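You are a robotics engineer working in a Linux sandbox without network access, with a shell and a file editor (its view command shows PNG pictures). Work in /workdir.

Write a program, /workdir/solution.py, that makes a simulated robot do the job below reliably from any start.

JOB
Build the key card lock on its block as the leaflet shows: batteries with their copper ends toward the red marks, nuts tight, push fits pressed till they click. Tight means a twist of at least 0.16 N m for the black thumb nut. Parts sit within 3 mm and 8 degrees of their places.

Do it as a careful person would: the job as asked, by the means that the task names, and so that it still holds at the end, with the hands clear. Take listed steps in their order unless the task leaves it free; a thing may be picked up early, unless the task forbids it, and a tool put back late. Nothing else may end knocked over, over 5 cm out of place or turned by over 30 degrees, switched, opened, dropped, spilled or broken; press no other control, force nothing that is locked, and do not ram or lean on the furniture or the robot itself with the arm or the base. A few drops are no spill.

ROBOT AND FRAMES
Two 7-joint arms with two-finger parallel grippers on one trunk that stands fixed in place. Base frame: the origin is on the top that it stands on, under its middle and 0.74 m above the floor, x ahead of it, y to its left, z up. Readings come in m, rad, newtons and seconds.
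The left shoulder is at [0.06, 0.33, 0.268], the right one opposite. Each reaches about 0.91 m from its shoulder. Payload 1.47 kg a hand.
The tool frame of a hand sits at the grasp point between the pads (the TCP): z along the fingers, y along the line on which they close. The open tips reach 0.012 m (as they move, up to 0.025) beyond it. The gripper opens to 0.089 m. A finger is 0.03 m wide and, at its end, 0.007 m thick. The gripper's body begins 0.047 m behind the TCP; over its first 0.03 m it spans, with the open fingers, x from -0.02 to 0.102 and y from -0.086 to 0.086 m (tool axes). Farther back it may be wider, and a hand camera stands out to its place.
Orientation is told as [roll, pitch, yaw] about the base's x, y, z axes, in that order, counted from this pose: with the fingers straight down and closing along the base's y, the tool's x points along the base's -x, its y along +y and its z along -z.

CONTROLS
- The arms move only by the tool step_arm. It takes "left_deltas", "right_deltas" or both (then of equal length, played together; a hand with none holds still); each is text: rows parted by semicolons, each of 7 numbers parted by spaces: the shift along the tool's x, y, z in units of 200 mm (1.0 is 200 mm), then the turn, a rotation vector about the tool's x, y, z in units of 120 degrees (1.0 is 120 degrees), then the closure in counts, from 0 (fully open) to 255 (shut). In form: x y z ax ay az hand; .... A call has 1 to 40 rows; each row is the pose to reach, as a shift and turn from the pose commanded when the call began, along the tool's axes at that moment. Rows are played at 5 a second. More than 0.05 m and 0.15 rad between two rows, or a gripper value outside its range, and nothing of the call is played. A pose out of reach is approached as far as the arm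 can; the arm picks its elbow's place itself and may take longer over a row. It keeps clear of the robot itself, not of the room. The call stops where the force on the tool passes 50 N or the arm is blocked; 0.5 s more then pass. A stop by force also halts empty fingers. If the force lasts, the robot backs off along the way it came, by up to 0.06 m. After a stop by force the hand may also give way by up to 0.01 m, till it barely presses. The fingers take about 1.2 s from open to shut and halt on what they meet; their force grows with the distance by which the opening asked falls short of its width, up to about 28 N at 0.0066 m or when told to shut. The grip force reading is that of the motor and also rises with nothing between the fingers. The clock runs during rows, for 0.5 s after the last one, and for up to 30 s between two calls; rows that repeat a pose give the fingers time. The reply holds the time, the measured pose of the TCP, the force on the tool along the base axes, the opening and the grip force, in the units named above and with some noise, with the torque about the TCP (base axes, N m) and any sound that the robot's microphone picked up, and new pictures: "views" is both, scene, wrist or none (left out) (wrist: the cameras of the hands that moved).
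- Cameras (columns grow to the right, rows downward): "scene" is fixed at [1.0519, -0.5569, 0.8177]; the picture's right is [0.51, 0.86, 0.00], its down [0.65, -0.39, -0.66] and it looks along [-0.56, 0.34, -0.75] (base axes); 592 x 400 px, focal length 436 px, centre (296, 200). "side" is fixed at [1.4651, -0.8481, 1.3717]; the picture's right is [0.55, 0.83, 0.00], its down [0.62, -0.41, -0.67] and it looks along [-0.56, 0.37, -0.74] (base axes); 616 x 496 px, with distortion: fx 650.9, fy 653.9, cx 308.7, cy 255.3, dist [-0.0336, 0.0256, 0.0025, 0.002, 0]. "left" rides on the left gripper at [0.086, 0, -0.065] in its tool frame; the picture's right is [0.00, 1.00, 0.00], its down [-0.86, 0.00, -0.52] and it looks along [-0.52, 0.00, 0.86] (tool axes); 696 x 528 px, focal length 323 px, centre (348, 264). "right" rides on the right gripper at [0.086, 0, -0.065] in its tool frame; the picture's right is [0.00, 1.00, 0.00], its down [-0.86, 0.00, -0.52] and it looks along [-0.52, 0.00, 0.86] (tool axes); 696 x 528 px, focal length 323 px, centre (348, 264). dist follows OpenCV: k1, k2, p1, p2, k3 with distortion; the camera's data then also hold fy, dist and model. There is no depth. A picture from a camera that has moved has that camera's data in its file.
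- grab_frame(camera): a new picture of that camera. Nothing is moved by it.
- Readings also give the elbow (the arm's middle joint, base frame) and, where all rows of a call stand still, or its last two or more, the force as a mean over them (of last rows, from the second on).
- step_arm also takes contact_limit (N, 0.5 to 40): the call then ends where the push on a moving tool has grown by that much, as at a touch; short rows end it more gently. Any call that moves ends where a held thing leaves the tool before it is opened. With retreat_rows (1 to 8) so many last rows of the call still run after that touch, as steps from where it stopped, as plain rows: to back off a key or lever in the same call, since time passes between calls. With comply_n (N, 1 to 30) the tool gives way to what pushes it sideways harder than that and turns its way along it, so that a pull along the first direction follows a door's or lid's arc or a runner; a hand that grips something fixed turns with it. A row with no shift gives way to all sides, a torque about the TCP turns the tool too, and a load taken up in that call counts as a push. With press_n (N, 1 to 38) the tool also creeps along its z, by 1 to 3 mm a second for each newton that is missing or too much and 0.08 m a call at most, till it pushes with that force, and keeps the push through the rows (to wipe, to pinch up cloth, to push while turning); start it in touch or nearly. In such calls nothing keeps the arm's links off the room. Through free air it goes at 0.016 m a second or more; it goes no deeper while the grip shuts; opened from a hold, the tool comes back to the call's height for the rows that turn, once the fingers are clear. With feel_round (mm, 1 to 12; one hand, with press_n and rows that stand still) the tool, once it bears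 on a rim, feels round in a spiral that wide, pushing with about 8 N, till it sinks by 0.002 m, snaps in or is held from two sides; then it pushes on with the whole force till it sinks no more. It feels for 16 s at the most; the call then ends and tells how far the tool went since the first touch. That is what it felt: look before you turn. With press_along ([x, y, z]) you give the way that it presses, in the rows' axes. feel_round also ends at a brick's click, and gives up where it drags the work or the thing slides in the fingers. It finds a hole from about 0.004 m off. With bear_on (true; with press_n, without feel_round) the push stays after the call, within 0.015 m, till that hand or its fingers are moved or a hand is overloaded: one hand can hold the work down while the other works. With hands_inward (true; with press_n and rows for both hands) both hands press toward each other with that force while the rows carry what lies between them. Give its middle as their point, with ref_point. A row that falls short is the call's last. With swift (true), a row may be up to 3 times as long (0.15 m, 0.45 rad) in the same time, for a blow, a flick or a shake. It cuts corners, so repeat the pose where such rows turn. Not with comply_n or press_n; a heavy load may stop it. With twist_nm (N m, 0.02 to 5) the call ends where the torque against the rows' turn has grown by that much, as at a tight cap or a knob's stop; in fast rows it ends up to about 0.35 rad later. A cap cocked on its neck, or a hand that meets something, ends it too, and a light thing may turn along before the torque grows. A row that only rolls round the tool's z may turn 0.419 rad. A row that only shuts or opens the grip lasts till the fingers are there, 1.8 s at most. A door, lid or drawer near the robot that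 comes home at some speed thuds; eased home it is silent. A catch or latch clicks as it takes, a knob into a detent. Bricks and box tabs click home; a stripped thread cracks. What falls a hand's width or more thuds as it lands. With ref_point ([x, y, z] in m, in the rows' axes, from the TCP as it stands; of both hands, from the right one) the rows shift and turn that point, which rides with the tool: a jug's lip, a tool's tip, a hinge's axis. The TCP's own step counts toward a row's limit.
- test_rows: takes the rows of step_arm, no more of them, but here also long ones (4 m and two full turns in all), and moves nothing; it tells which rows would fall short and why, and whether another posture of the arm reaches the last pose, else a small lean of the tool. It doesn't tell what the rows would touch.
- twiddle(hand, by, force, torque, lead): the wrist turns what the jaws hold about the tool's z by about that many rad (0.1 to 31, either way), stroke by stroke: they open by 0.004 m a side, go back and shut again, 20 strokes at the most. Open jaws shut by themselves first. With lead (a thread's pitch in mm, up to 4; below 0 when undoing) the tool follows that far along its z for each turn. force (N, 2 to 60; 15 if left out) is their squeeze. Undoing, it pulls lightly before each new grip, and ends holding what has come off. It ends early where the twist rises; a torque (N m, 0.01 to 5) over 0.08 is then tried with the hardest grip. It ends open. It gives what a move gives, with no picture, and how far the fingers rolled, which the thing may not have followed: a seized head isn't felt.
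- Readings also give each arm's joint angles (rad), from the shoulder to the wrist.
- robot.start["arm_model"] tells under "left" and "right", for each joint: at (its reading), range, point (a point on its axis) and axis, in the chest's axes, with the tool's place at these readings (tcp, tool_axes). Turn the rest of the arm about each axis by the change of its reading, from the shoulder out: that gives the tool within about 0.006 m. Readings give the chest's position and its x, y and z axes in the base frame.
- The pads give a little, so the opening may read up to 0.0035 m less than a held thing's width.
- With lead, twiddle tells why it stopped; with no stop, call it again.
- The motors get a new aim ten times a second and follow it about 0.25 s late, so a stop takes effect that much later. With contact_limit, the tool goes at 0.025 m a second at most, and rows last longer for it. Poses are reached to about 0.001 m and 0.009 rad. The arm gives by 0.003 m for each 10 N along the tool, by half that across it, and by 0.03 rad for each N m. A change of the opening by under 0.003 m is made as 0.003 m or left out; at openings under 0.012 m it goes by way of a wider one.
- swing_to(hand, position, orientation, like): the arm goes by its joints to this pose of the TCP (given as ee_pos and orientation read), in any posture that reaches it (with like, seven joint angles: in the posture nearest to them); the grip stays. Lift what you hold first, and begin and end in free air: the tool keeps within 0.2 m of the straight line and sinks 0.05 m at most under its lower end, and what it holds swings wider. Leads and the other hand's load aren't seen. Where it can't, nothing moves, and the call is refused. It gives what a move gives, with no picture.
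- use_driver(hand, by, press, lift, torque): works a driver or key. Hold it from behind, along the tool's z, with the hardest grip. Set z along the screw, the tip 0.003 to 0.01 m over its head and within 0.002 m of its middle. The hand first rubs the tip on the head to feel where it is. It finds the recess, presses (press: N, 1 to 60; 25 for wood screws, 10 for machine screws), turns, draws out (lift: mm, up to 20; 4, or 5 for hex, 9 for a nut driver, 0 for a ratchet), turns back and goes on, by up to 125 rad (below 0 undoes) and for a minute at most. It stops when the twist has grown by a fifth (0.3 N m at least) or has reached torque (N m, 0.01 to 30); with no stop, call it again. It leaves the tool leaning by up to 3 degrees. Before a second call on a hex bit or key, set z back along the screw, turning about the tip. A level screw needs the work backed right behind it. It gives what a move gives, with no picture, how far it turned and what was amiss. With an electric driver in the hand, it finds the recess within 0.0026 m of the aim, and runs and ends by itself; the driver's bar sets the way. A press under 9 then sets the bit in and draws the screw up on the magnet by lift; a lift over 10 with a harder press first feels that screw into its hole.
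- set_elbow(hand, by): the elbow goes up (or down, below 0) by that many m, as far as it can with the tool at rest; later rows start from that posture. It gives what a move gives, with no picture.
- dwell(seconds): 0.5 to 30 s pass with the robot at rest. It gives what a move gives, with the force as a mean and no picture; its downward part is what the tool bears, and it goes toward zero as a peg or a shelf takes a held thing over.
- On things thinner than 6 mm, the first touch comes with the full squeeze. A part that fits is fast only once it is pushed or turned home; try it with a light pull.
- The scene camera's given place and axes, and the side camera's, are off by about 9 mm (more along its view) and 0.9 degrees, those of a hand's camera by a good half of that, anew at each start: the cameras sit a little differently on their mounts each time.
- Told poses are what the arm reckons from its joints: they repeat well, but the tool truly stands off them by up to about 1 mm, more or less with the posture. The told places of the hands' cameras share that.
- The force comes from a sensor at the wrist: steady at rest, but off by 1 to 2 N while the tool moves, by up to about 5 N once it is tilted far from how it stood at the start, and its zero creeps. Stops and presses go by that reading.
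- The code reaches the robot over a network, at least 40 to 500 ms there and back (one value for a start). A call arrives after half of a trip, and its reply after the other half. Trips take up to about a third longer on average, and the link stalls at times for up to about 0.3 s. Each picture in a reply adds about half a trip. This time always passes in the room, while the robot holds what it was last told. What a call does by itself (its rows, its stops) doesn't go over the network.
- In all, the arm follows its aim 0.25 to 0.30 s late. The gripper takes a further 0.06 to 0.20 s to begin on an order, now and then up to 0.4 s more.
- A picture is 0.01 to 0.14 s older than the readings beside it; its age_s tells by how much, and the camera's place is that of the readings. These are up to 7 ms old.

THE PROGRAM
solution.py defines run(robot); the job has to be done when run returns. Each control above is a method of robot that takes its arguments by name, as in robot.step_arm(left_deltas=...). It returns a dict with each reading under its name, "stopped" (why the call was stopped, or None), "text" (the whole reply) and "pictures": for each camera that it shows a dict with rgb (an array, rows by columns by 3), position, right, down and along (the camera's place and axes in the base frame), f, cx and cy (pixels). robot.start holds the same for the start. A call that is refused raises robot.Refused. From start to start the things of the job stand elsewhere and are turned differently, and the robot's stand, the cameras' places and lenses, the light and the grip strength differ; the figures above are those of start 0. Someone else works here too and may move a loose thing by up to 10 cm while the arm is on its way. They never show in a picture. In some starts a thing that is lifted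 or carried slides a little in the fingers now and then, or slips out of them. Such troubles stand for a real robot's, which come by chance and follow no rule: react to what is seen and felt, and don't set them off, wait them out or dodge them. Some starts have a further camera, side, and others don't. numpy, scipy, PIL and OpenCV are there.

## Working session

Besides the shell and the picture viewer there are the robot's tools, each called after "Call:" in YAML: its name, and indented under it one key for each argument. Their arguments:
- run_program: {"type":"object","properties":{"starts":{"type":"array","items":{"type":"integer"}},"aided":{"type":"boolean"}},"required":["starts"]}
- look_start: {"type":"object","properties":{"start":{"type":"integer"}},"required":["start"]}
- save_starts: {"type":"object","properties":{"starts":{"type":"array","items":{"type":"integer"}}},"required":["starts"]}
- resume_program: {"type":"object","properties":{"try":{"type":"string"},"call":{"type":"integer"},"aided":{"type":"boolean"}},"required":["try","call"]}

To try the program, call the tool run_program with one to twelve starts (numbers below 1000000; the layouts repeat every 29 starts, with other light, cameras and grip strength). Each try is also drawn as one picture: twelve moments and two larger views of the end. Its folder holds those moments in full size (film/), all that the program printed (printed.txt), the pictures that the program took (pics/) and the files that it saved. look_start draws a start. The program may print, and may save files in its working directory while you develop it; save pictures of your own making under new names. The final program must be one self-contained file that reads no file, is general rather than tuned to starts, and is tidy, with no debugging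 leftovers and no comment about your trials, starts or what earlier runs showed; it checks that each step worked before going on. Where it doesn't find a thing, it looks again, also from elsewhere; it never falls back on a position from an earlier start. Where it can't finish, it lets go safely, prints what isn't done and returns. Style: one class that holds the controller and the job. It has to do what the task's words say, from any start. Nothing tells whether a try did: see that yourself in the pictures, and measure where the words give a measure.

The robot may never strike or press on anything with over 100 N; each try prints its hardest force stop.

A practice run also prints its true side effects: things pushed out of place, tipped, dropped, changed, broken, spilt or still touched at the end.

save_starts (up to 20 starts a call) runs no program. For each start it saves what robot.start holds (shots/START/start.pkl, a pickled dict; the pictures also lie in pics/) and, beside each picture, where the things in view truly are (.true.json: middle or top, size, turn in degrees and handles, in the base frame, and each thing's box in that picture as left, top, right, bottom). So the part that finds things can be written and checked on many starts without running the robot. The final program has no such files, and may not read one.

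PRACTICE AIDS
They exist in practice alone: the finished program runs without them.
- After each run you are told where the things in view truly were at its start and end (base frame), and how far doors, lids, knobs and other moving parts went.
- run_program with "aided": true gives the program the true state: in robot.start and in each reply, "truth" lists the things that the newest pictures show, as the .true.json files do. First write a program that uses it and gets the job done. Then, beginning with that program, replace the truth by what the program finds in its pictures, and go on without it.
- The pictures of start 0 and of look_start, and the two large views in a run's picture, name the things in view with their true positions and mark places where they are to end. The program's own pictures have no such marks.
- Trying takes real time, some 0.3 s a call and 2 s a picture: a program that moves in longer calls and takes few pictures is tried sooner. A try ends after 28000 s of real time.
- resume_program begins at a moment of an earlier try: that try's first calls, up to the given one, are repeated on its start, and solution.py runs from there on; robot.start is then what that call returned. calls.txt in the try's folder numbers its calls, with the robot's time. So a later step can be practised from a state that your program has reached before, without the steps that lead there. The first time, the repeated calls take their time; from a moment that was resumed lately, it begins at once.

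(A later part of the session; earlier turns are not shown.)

Call:
run_program:
  starts: [58,61,66,67,68,69,70,71,72,80]
  aided: true

```text
start 58: the program ran to its end; ended at 854 s after 484 calls; force stops 0; side effects: none; picture: runs/023_start58/film.png
truly, at the start (base frame, m): lock test block middle [0.581, -0.098, 0.051], turned 8.0 degrees; brass follower middle [0.822, -0.091, 0.015], turned -12.0 degrees; square spindle middle [0.84, -0.176, 0.033], turned 8.0 degrees; lock cover middle [0.598, -0.213, 0.025], turned 8.0 degrees; battery holder middle [0.321, -0.292, 0.016], turned 12.0 degrees; lock battery middle [0.258, -0.173, 0.015], turned 8.0 degrees; lock battery middle [0.342, -0.161, 0.015], turned -172.0 degrees; lock battery middle [0.266, -0.228, 0.015], turned -172.0 degrees; lock battery middle [0.35, -0.215, 0.015], turned 8.0 degrees; card reader module middle [0.472, -0.316, 0.019], turned 8.0 degrees; clutch motor middle [0.55, -0.304, 0.017], turned 78.0 degrees; black thumb nut middle [0.634, -0.292, 0.015], turned 8.0 degrees; black thumb nut middle [0.696, -0.283, 0.015], turned 8.0 degrees; lever handle middle [0.909, -0.135, 0.029], turned 8.0 degrees; privacy turn middle [0.763, -0.273, 0.02], turned 38.0 degrees; door lock leaflet middle [0.492, 0.119, 0.133], turned 5.0 degrees
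truly, at the end (base frame, m): lock test block middle [0.581, -0.098, 0.051], turned 8.0 degrees; brass follower middle [0.674, -0.084, 0.058], turned 10.0 degrees; square spindle middle [0.84, -0.176, 0.033], turned 8.0 degrees; lock cover middle [0.598, -0.213, 0.025], turned 8.0 degrees; battery holder middle [0.505, -0.109, 0.059], turned 8.0 degrees; lock battery middle [0.476, -0.104, 0.062], turned 8.0 degrees; lock battery middle [0.478, -0.122, 0.062], turned 8.0 degrees; lock battery middle [0.532, -0.096, 0.062], turned 8.0 degrees; lock battery middle [0.534, -0.113, 0.062], turned 8.0 degrees; card reader module middle [0.592, -0.096, 0.061], turned 9.0 degrees; clutch motor middle [0.638, -0.089, 0.06], turned 8.0 degrees; black thumb nut middle [0.634, -0.292, 0.015], turned 8.0 degrees; black thumb nut middle [0.696, -0.283, 0.015], turned 8.0 degrees; lever handle middle [0.91, -0.135, 0.029], turned 8.0 degrees; privacy turn middle [0.763, -0.273, 0.02], turned 38.0 degrees; door lock leaflet middle [0.492, 0.119, 0.133], turned 5.0 degrees
Looking again, since the spindle is not where it was.
Looking again, since the spindle is not to be seen.
Looking again, since the spindle is not to be seen.
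Looking again, since the spindle is not to be seen.
EXC

start 61: the program ran to its end; ended at 1095 s after 459 calls; force stops 0; side effects: none; picture: runs/023_start61/film.png
truly, at the start (base frame, m): lock test block middle [0.555, -0.109, 0.051], turned 10.0 degrees; brass follower middle [0.796, -0.097, 0.015], turned -10.0 degrees; square spindle middle [0.816, -0.182, 0.033], turned 10.0 degrees; lock cover middle [0.574, -0.224, 0.025], turned 10.0 degrees; battery holder middle [0.3, -0.309, 0.016], turned 14.0 degrees; lock battery middle [0.234, -0.191, 0.015], turned 10.0 degrees; lock battery middle [0.318, -0.177, 0.015], turned -170.0 degrees; lock battery middle [0.243, -0.245, 0.015], turned -170.0 degrees; lock battery middle [0.327, -0.231, 0.015], turned 10.0 degrees; card reader module middle [0.451, -0.329, 0.019], turned 10.0 degrees; clutch motor middle [0.529, -0.316, 0.017], turned 80.0 degrees; black thumb nut middle [0.613, -0.302, 0.015], turned 10.0 degrees; black thumb nut middle [0.674, -0.291, 0.015], turned 10.0 degrees; lever handle middle [0.884, -0.139, 0.029], turned 10.0 degrees; privacy turn middle [0.741, -0.28, 0.02], turned 40.0 degrees; door lock leaflet middle [0.501, 0.142, 0.133], turned 0.0 degrees
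truly, at the end (base frame, m): lock test block middle [0.555, -0.109, 0.051], turned 10.0 degrees; brass follower middle [0.648, -0.093, 0.058], turned 12.0 degrees; square spindle middle [0.655, -0.093, 0.077], turned 12.0 degrees; lock cover middle [0.555, -0.108, 0.065], turned 10.0 degrees; battery holder middle [0.479, -0.121, 0.059], turned 9.0 degrees; lock battery middle [0.45, -0.117, 0.062], turned 10.0 degrees; lock battery middle [0.453, -0.135, 0.062], turned 10.0 degrees; lock battery middle [0.506, -0.108, 0.062], turned 10.0 degrees; lock battery middle [0.509, -0.126, 0.062], turned 10.0 degrees; card reader module middle [0.566, -0.107, 0.061], turned 9.0 degrees; clutch motor middle [0.612, -0.099, 0.06], turned 10.0 degrees; black thumb nut middle [0.408, -0.133, 0.089], turned 3.0 degrees; black thumb nut middle [0.594, -0.102, 0.089], turned -2.0 degrees; lever handle middle [0.666, -0.143, 0.1], turned 12.0 degrees; privacy turn middle [0.692, -0.086, 0.094], turned 10.0 degrees

start 66: the program ran to its end; ended at 742 s after 498 calls; force stops 0; side effects: none; picture: runs/023_start66/film.png
truly, at the start (base frame, m): lock test block middle [0.526, -0.101, 0.051], turned 8.0 degrees; brass follower middle [0.768, -0.097, 0.015], turned -12.0 degrees; square spindle middle [0.785, -0.182, 0.033], turned 8.0 degrees; lock cover middle [0.542, -0.217, 0.025], turned 8.0 degrees; battery holder middle [0.265, -0.294, 0.016], turned 12.0 degrees; lock battery middle [0.203, -0.174, 0.015], turned 8.0 degrees; lock battery middle [0.287, -0.163, 0.015], turned -172.0 degrees; lock battery middle [0.21, -0.229, 0.015], turned -172.0 degrees; lock battery middle [0.295, -0.217, 0.015], turned 8.0 degrees; card reader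 module middle [0.416, -0.319, 0.019], turned 8.0 degrees; clutch motor middle [0.494, -0.308, 0.017], turned 78.0 degrees; black thumb nut middle [0.578, -0.296, 0.015], turned 8.0 degrees; black thumb nut middle [0.64, -0.288, 0.015], turned 8.0 degrees; lever handle middle [0.855, -0.141, 0.029], turned 8.0 degrees; privacy turn middle [0.707, -0.278, 0.02], turned 38.0 degrees; door lock leaflet middle [0.541, 0.132, 0.133], turned 5.0 degrees
truly, at the end (base frame, m): lock test block middle [0.526, -0.101, 0.051], turned 8.0 degrees; brass follower middle [0.619, -0.088, 0.058], turned 8.0 degrees; square spindle middle [0.785, -0.182, 0.033], turned 8.0 degrees; lock cover middle [0.542, -0.217, 0.025], turned 8.0 degrees; battery holder middle [0.45, -0.112, 0.059], turned 8.0 degrees; lock battery middle [0.421, -0.107, 0.062], turned 8.0 degrees; lock battery middle [0.423, -0.125, 0.062], turned 8.0 degrees; lock battery middle [0.477, -0.099, 0.062], turned 8.0 degrees; lock battery middle [0.479, -0.117, 0.062], turned 8.0 degrees; card reader module middle [0.537, -0.1, 0.061], turned 8.0 degrees; clutch motor middle [0.583, -0.094, 0.06], turned 8.0 degrees; black thumb nut middle [0.578, -0.296, 0.015], turned 8.0 degrees; black thumb nut middle [0.64, -0.288, 0.015], turned 8.0 degrees; lever handle middle [0.855, -0.141, 0.029], turned 8.0 degrees; privacy turn middle [0.707, -0.278, 0.02], turned 38.0 degrees; door lock leaflet middle [0.541, 0.132, 0.133], turned 5.0 degrees
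Looking again, since the spindle is not where it was.
Looking again, since the spindle is not to be seen.
Looking again, since the spindle is not to be seen.
Looking again, since the spindle cannot be gripped where it seems to lie.
EXC

start 67: the program ran to its end; ended at 1024 s after 434 calls; force stops 0; side effects: none; picture: runs/023_start67/film.png
truly, at the start (base frame, m): lock test block middle [0.528, 0.159, 0.051], turned 81.0 degrees; brass follower middle [0.594, 0.391, 0.015], turned 61.0 degrees; square spindle middle [0.681, 0.382, 0.033], turned 81.0 degrees; lock cover middle [0.643, 0.14, 0.025], turned 81.0 degrees; battery holder middle [0.635, -0.147, 0.016], turned 85.0 degrees; lock battery middle [0.503, -0.171, 0.015], turned 81.0 degrees; lock battery middle [0.516, -0.087, 0.015], turned -99.0 degrees; lock battery middle [0.557, -0.18, 0.015], turned -99.0 degrees; lock battery middle [0.571, -0.096, 0.015], turned 81.0 degrees; card reader module middle [0.703, -0.01, 0.019], turned 81.0 degrees; clutch motor middle [0.716, 0.068, 0.017], turned 151.0 degrees; black thumb nut middle [0.729, 0.152, 0.015], turned 81.0 degrees; black thumb nut middle [0.739, 0.213, 0.015], turned 81.0 degrees; lever handle middle [0.662, 0.461, 0.029], turned 81.0 degrees; privacy turn middle [0.75, 0.28, 0.02], turned 111.0 degrees; door lock leaflet middle [0.29, 0.328, 0.133], turned 88.0 degrees
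truly, at the end (base frame, m): lock test block middle [0.528, 0.16, 0.051], turned 81.0 degrees; brass follower middle [0.543, 0.252, 0.058], turned 81.0 degrees; square spindle middle [0.545, 0.257, 0.077], turned 81.0 degrees; lock cover middle [0.527, 0.16, 0.065], turned 81.0 degrees; battery holder middle [0.515, 0.084, 0.059], turned 80.0 degrees; lock battery middle [0.502, 0.057, 0.062], turned 81.0 degrees; lock battery middle [0.519, 0.054, 0.062], turned 80.0 degrees; lock battery middle [0.511, 0.113, 0.062], turned 81.0 degrees; lock battery middle [0.529, 0.11, 0.062], turned 81.0 degrees; card reader module middle [0.53, 0.17, 0.061], turned 81.0 degrees; clutch motor middle [0.537, 0.216, 0.06], turned 81.0 degrees; black thumb nut middle [0.503, 0.012, 0.089], turned 73.0 degrees; black thumb nut middle [0.534, 0.198, 0.089], turned 75.0 degrees; lever handle middle [0.595, 0.249, 0.1], turned 81.0 degrees; privacy turn middle [0.55, 0.296, 0.094], turned 80.0 degrees

start 68: the program ran to its end; ended at 559 s after 371 calls; force stops 0; side effects: none; picture: runs/023_start68/film.png
truly, at the start (base frame, m): lock test block middle [0.537, -0.238, 0.051], turned -6.0 degrees; brass follower middle [0.773, -0.289, 0.015], turned -26.0 degrees; square spindle middle [0.77, -0.376, 0.033], turned -6.0 degrees; lock cover middle [0.526, -0.354, 0.025], turned -6.0 degrees; battery holder middle [0.239, -0.364, 0.016], turned -2.0 degrees; lock battery middle [0.206, -0.234, 0.015], turned -6.0 degrees; lock battery middle [0.291, -0.242, 0.015], turned 174.0 degrees; lock battery middle [0.201, -0.288, 0.015], turned 174.0 degrees; lock battery middle [0.286, -0.297, 0.015], turned -6.0 degrees; card reader module middle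 [0.38, -0.423, 0.019], turned -6.0 degrees; clutch motor middle [0.458, -0.431, 0.017], turned 64.0 degrees; black thumb nut middle [0.543, -0.439, 0.015], turned -6.0 degrees; black thumb nut middle [0.605, -0.445, 0.015], turned -6.0 degrees; lever handle middle [0.848, -0.353, 0.029], turned -6.0 degrees; privacy turn middle [0.672, -0.452, 0.02], turned 24.0 degrees; door lock leaflet middle [0.632, -0.015, 0.133], turned 2.0 degrees
truly, at the end (base frame, m): lock test block middle [0.538, -0.238, 0.051], turned -6.0 degrees; brass follower middle [0.631, -0.246, 0.058], turned -6.0 degrees; square spindle middle [0.77, -0.376, 0.033], turned -6.0 degrees; lock cover middle [0.526, -0.354, 0.025], turned -6.0 degrees; battery holder middle [0.461, -0.23, 0.059], turned -5.0 degrees; lock battery middle [0.434, -0.219, 0.062], turned -5.0 degrees; lock battery middle [0.432, -0.237, 0.062], turned -7.0 degrees; lock battery middle [0.49, -0.224, 0.062], turned -6.0 degrees; lock battery middle [0.489, -0.242, 0.062], turned -5.0 degrees; card reader module middle [0.549, -0.239, 0.061], turned -6.0 degrees; clutch motor middle [0.595, -0.243, 0.06], turned -6.0 degrees; black thumb nut middle [0.543, -0.439, 0.015], turned -6.0 degrees; black thumb nut middle [0.605, -0.445, 0.015], turned -6.0 degrees; lever handle middle [0.848, -0.353, 0.029], turned -6.0 degrees; privacy turn middle [0.672, -0.452, 0.02], turned 24.0 degrees; door lock kit board middle [0.53, -0.312, 0.016], turned -6.0 degrees
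Looking again, since the spindle is not where it was.
Looking again, since the spindle cannot be gripped where it seems to lie.
Looking again, since the spindle cannot be gripped where it seems to lie.
Looking again, since the spindle cannot be gripped where it seems to lie.
EXC

start 69: the program ran to its end; ended at 1000 s after 424 calls; force stops 0; side effects: none; picture: runs/023_start69/film.png
truly, at the start (base frame, m): lock test block middle [0.524, -0.173, 0.051], turned 1.0 degrees; brass follower middle [0.764, -0.197, 0.015], turned -19.0 degrees; square spindle middle [0.771, -0.284, 0.033], turned 1.0 degrees; lock cover middle [0.526, -0.29, 0.025], turned 1.0 degrees; battery holder middle [0.242, -0.333, 0.016], turned 5.0 degrees; lock battery middle [0.195, -0.208, 0.015], turned 1.0 degrees; lock battery middle [0.279, -0.206, 0.015], turned -179.0 degrees; lock battery middle [0.195, -0.263, 0.015], turned -179.0 degrees; lock battery middle [0.281, -0.261, 0.015], turned 1.0 degrees; card reader module middle [0.389, -0.376, 0.019], turned 1.0 degrees; clutch motor middle [0.468, -0.374, 0.017], turned 71.0 degrees; black thumb nut middle [0.553, -0.373, 0.015], turned 1.0 degrees; black thumb nut middle [0.615, -0.372, 0.015], turned 1.0 degrees; lever handle middle [0.845, -0.251, 0.029], turned 1.0 degrees; privacy turn middle [0.683, -0.37, 0.02], turned 31.0 degrees; door lock leaflet middle [0.603, 0.111, 0.133], turned 10.0 degrees
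truly, at the end (base frame, m): lock test block middle [0.524, -0.173, 0.051], turned 1.0 degrees; brass follower middle [0.618, -0.171, 0.058], turned 3.0 degrees; square spindle middle [0.624, -0.173, 0.077], turned 4.0 degrees; lock cover middle [0.524, -0.172, 0.065], turned 1.0 degrees; battery holder middle [0.447, -0.175, 0.059], turned 1.0 degrees; lock battery middle [0.419, -0.166, 0.062], turned 1.0 degrees; lock battery middle [0.419, -0.184, 0.062], turned 1.0 degrees; lock battery middle [0.476, -0.165, 0.062], turned 1.0 degrees; lock battery middle [0.476, -0.183, 0.062], turned 1.0 degrees; card reader module middle [0.535, -0.173, 0.061], turned 2.0 degrees; clutch motor middle [0.581, -0.172, 0.06], turned 1.0 degrees; black thumb nut middle [0.375, -0.176, 0.089], turned 8.0 degrees; black thumb nut middle [0.563, -0.173, 0.089], turned -2.0 degrees; lever handle middle [0.629, -0.223, 0.1], turned 4.0 degrees; privacy turn middle [0.662, -0.171, 0.094], turned 1.0 degrees

start 70: the program ran to its end; ended at 1188 s after 475 calls; force stops 0; side effects: none; picture: runs/023_start70/film.png
truly, at the start (base frame, m): lock test block middle [0.546, -0.224, 0.051], turned -4.0 degrees; brass follower middle [0.783, -0.27, 0.015], turned -24.0 degrees; square spindle middle [0.782, -0.357, 0.033], turned -4.0 degrees; lock cover middle [0.537, -0.341, 0.025], turned -4.0 degrees; battery holder middle [0.25, -0.358, 0.016], turned 0.0 degrees; lock battery middle [0.215, -0.229, 0.015], turned -4.0 degrees; lock battery middle [0.299, -0.235, 0.015], turned 176.0 degrees; lock battery middle [0.21, -0.284, 0.015], turned 176.0 degrees; lock battery middle [0.295, -0.29, 0.015], turned -4.0 degrees; card reader module middle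 [0.392, -0.414, 0.019], turned -4.0 degrees; clutch motor middle [0.471, -0.42, 0.017], turned 66.0 degrees; black thumb nut middle [0.556, -0.426, 0.015], turned -4.0 degrees; black thumb nut middle [0.618, -0.43, 0.015], turned -4.0 degrees; lever handle middle [0.859, -0.331, 0.029], turned -4.0 degrees; privacy turn middle [0.686, -0.435, 0.02], turned 26.0 degrees; door lock leaflet middle [0.629, 0.052, 0.133], turned -11.0 degrees
truly, at the end (base frame, m): lock test block middle [0.546, -0.224, 0.051], turned -4.0 degrees; brass follower middle [0.64, -0.231, 0.058], turned -4.0 degrees; square spindle middle [0.645, -0.233, 0.077], turned -4.0 degrees; lock cover middle [0.546, -0.223, 0.065], turned -4.0 degrees; battery holder middle [0.469, -0.219, 0.059], turned -4.0 degrees; lock battery middle [0.442, -0.208, 0.062], turned -4.0 degrees; lock battery middle [0.44, -0.226, 0.062], turned -5.0 degrees; lock battery middle [0.498, -0.212, 0.062], turned -4.0 degrees; lock battery middle [0.497, -0.23, 0.062], turned -4.0 degrees; card reader module middle [0.557, -0.226, 0.061], turned -4.0 degrees; clutch motor middle [0.603, -0.229, 0.06], turned -5.0 degrees; black thumb nut middle [0.397, -0.213, 0.089], turned -27.0 degrees; black thumb nut middle [0.585, -0.227, 0.089], turned -17.0 degrees; lever handle middle [0.642, -0.283, 0.101], turned -4.0 degrees; privacy turn middle [0.684, -0.235, 0.094], turned -4.0 degrees
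Looking again, since the cover is not where it was.
Looking again, since the cover has something in the way of the fingers.

start 71: the program ran to its end; ended at 938 s after 526 calls; force stops 0; side effects: none; picture: runs/023_start71/film.png
truly, at the start (base frame, m): lock test block middle [0.552, -0.199, 0.051], turned 1.0 degrees; brass follower middle [0.792, -0.225, 0.015], turned -19.0 degrees; square spindle middle [0.798, -0.312, 0.033], turned 1.0 degrees; lock cover middle [0.553, -0.316, 0.025], turned 1.0 degrees; battery holder middle [0.269, -0.358, 0.016], turned 5.0 degrees; lock battery middle [0.222, -0.231, 0.015], turned 1.0 degrees; lock battery middle [0.307, -0.23, 0.015], turned -179.0 degrees; lock battery middle [0.223, -0.286, 0.015], turned -179.0 degrees; lock battery middle [0.308, -0.285, 0.015], turned 1.0 degrees; card reader module middle [0.415, -0.401, 0.019], turned 1.0 degrees; clutch motor middle [0.494, -0.4, 0.017], turned 71.0 degrees; black thumb nut middle [0.579, -0.399, 0.015], turned 1.0 degrees; black thumb nut middle [0.641, -0.398, 0.015], turned 1.0 degrees; lever handle middle [0.873, -0.28, 0.029], turned 1.0 degrees; privacy turn middle [0.709, -0.398, 0.02], turned 31.0 degrees; door lock leaflet middle [0.608, 0.074, 0.133], turned 4.0 degrees
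truly, at the end (base frame, m): lock test block middle [0.552, -0.199, 0.051], turned 1.0 degrees; brass follower middle [0.646, -0.198, 0.058], turned 1.0 degrees; square spindle middle [0.651, -0.198, 0.076], turned 1.0 degrees; lock cover middle [0.552, -0.198, 0.065], turned 1.0 degrees; battery holder middle [0.475, -0.2, 0.059], turned 0.0 degrees; lock battery middle [0.447, -0.191, 0.062], turned 0.0 degrees; lock battery middle [0.447, -0.209, 0.062], turned -1.0 degrees; lock battery middle [0.504, -0.191, 0.062], turned 1.0 degrees; lock battery middle [0.504, -0.209, 0.062], turned 0.0 degrees; card reader module middle [0.563, -0.199, 0.061], turned 1.0 degrees; clutch motor middle [0.609, -0.199, 0.06], turned 1.0 degrees; black thumb nut middle [0.62, -0.404, 0.019], turned 21.0 degrees; black thumb nut middle [0.644, -0.398, 0.015], turned 4.0 degrees; lever handle middle [0.873, -0.28, 0.029], turned 1.0 degrees; privacy turn middle [0.709, -0.398, 0.02], turned 31.0 degrees; door lock kit board middle [0.553, -0.274, 0.016], turned 1.0 degrees
Looking again, since the battery slipped out.
Looking again, since the nut keeps catching on its seat.
Looking again, since the nut slipped out.
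Looking again, since the nut cannot be gripped where it seems to lie.
Looking again, since the nut cannot be gripped where it seems to lie.
EXC

start 72: the program ran to its end; ended at 1020 s after 437 calls; force stops 0; side effects: none; picture: runs/023_start72/film.png
truly, at the start (base frame, m): lock test block middle [0.535, -0.177, 0.051], turned 1.0 degrees; brass follower middle [0.775, -0.202, 0.015], turned -19.0 degrees; square spindle middle [0.781, -0.289, 0.033], turned 1.0 degrees; lock cover middle [0.537, -0.294, 0.025], turned 1.0 degrees; battery holder middle [0.252, -0.335, 0.016], turned 5.0 degrees; lock battery middle [0.206, -0.209, 0.015], turned 1.0 degrees; lock battery middle [0.29, -0.208, 0.015], turned -179.0 degrees; lock battery middle [0.206, -0.264, 0.015], turned -179.0 degrees; lock battery middle [0.291, -0.263, 0.015], turned 1.0 degrees; card reader module middle [0.398, -0.378, 0.019], turned 1.0 degrees; clutch motor middle [0.477, -0.378, 0.017], turned 71.0 degrees; black thumb nut middle [0.562, -0.377, 0.015], turned 1.0 degrees; black thumb nut middle [0.624, -0.376, 0.015], turned 1.0 degrees; lever handle middle [0.856, -0.257, 0.029], turned 1.0 degrees; privacy turn middle [0.692, -0.375, 0.02], turned 31.0 degrees; door lock leaflet middle [0.504, 0.094, 0.133], turned -10.0 degrees
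truly, at the end (base frame, m): lock test block middle [0.536, -0.177, 0.051], turned 1.0 degrees; brass follower middle [0.629, -0.176, 0.058], turned 4.0 degrees; square spindle middle [0.636, -0.177, 0.077], turned 4.0 degrees; lock cover middle [0.536, -0.176, 0.065], turned 1.0 degrees; battery holder middle [0.459, -0.178, 0.059], turned 1.0 degrees; lock battery middle [0.43, -0.169, 0.062], turned 0.0 degrees; lock battery middle [0.431, -0.187, 0.062], turned 1.0 degrees; lock battery middle [0.487, -0.168, 0.062], turned 1.0 degrees; lock battery middle [0.487, -0.186, 0.062], turned 0.0 degrees; card reader module middle [0.547, -0.177, 0.061], turned 1.0 degrees; clutch motor middle [0.593, -0.176, 0.06], turned 1.0 degrees; black thumb nut middle [0.387, -0.179, 0.089], turned -19.0 degrees; black thumb nut middle [0.575, -0.177, 0.089], turned -5.0 degrees; lever handle middle [0.641, -0.228, 0.1], turned 4.0 degrees; privacy turn middle [0.674, -0.175, 0.094], turned 1.0 degrees

start 80: the program ran to its end; ended at 1012 s after 435 calls; force stops 0; side effects: none; picture: runs/023_start80/film.png
truly, at the start (base frame, m): lock test block middle [0.474, 0.083, 0.051], turned 164.0 degrees; brass follower middle [0.251, 0.175, 0.015], turned 144.0 degrees; square spindle middle [0.269, 0.26, 0.033], turned 164.0 degrees; lock cover middle [0.506, 0.195, 0.025], turned 164.0 degrees; battery holder middle [0.79, 0.155, 0.016], turned 168.0 degrees; lock battery middle [0.799, 0.02, 0.015], turned 164.0 degrees; lock battery middle [0.717, 0.043, 0.015], turned -16.0 degrees; lock battery middle [0.814, 0.073, 0.015], turned -16.0 degrees; lock battery middle [0.732, 0.096, 0.015], turned 164.0 degrees; card reader module middle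 [0.662, 0.238, 0.019], turned 164.0 degrees; clutch motor middle [0.586, 0.259, 0.017], turned -126.0 degrees; black thumb nut middle [0.504, 0.282, 0.015], turned 164.0 degrees; black thumb nut middle [0.444, 0.299, 0.015], turned 164.0 degrees; lever handle middle [0.189, 0.251, 0.029], turned 164.0 degrees; privacy turn middle [0.379, 0.317, 0.02], turned -166.0 degrees; door lock leaflet middle [0.354, -0.122, 0.133], turned 166.0 degrees
truly, at the end (base frame, m): lock test block middle [0.474, 0.082, 0.051], turned 164.0 degrees; brass follower middle [0.385, 0.107, 0.058], turned 164.0 degrees; square spindle middle [0.38, 0.11, 0.077], turned 164.0 degrees; lock cover middle [0.473, 0.081, 0.065], turned 164.0 degrees; battery holder middle [0.548, 0.061, 0.059], turned 165.0 degrees; lock battery middle [0.573, 0.045, 0.062], turned 164.0 degrees; lock battery middle [0.578, 0.062, 0.062], turned 164.0 degrees; lock battery middle [0.519, 0.06, 0.062], turned 164.0 degrees; lock battery middle [0.523, 0.078, 0.062], turned 164.0 degrees; card reader module middle [0.464, 0.085, 0.061], turned 164.0 degrees; clutch motor middle [0.419, 0.098, 0.06], turned 165.0 degrees; black thumb nut middle [0.618, 0.042, 0.089], turned 155.0 degrees; black thumb nut middle [0.437, 0.093, 0.089], turned 165.0 degrees; lever handle middle [0.395, 0.159, 0.1], turned 164.0 degrees; privacy turn middle [0.341, 0.12, 0.094], turned 165.0 degrees
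```

```bash
cd /workdir
for s in 58 66 68; do echo == $s; grep -A3 "^SURVEY" runs/023_start$s/dev.txt | grep "SURVEY\|UNKNOWN" | cut -c1-90; grep "^INSPECT\|^TROUBLE\|^PLAN spindle" runs/023_start$s/dev.txt | sed 's/ tool (.*//' | cut -c1-170 | head -7; done
```

```text
== 58
SURVEY 43 s cpu 14
PLAN spindle right cost 1.12 lean 22/23 x-axis [ 0.92 -0.    0.38] tip [ 0.   -9.47 33.83] slack 18 0.5 s at 458 s
TROUBLE the spindle is not where it was at call 254
INSPECT spindle call 274 guess (243.53 -115.90 -0.08 | 0.02 0.03 89.81) 2 s cpu share 0.52 score 0.01 (159.65 -196.32 -9.71 | -3.50 2.85 62.18)
INSPECT spindle call 298 guess (396.52 -226.02 8.12 | -70.69 -68.35 -70.65) 0 s cpu None
INSPECT spindle call 298 guess (398.82 31.28 8.11 | -70.05 -68.77 -70.01) 0 s cpu None
INSPECT spindle call 310 guess (260.89 -112.25 -0.09 | 0.02 0.03 76.71) 2 s cpu share 0.27 score 0.47 (260.43 -113.96 -0.09 | 0.01 0.03 54.28)
TROUBLE the spindle is not to be seen at call 310
== 66
SURVEY 41 s cpu 14
PLAN spindle right cost 0.43 lean 15/15 x-axis [ 0.97 -0.    0.26] tip [ 0.   -6.78 31.17] slack 18 0.2 s at 406 s
TROUBLE the spindle is not where it was at call 264
INSPECT spindle call 284 guess (245.13 -114.92 -0.09 | 0.03 0.03 89.30) 3 s cpu share 0.47 score 0.72 (365.65 -227.41 2.37 | -7.70 -90.22 8.01)
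INSPECT spindle call 320 guess (268.10 -227.51 8.17 | -127.24 -0.18 -127.16) 2 s cpu share 0.47 score 0.65 (266.76 -228.56 8.17 | -127.25 -0.15 -127.17)
INSPECT spindle call 332 guess (-417.90 -179.16 0.33 | -0.01 0.04 -28.50) 4 s cpu share 0.23 score 0.61 (-425.38 -188.33 8.61 | 35.44 -84.82 35.41)
TROUBLE the spindle is not to be seen at call 332
INSPECT spindle call 352 guess (244.78 -115.43 0.18 | 0.00 0.00 89.32) 2 s cpu share 0.51 score 0.81 (358.22 -227.49 8.45 | 0.20 -90.00 0.20)
== 68
SURVEY 45 s cpu 14
PLAN spindle right cost 0.27 lean 7/7 x-axis [0.99 0.   0.13] tip [ 2.43  0.   30.22] slack 18 0.1 s at 407 s
TROUBLE the spindle is not where it was at call 253
INSPECT spindle call 273 guess (244.93 -115.27 0.36 | -0.00 0.04 0.06) 3 s cpu share 0.33 score 0.59 (170.69 -192.56 0.42 | 0.02 0.04 63.12)
INSPECT spindle call 309 guess (400.80 -140.70 8.52 | 69.32 -69.23 69.28) 3 s cpu share 0.36 score 1.04 (401.40 -183.04 8.52 | 69.18 -69.32 69.14)
TROUBLE the spindle cannot be gripped where it seems to lie at call 309
INSPECT spindle call 329 guess (401.35 -182.98 8.39 | 69.18 -69.32 69.13) 4 s cpu share 0.43 score 1.13 (399.55 -184.97 12.88 | 64.44 -78.06 76.93)
TROUBLE the spindle cannot be gripped where it seems to lie at call 329
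```

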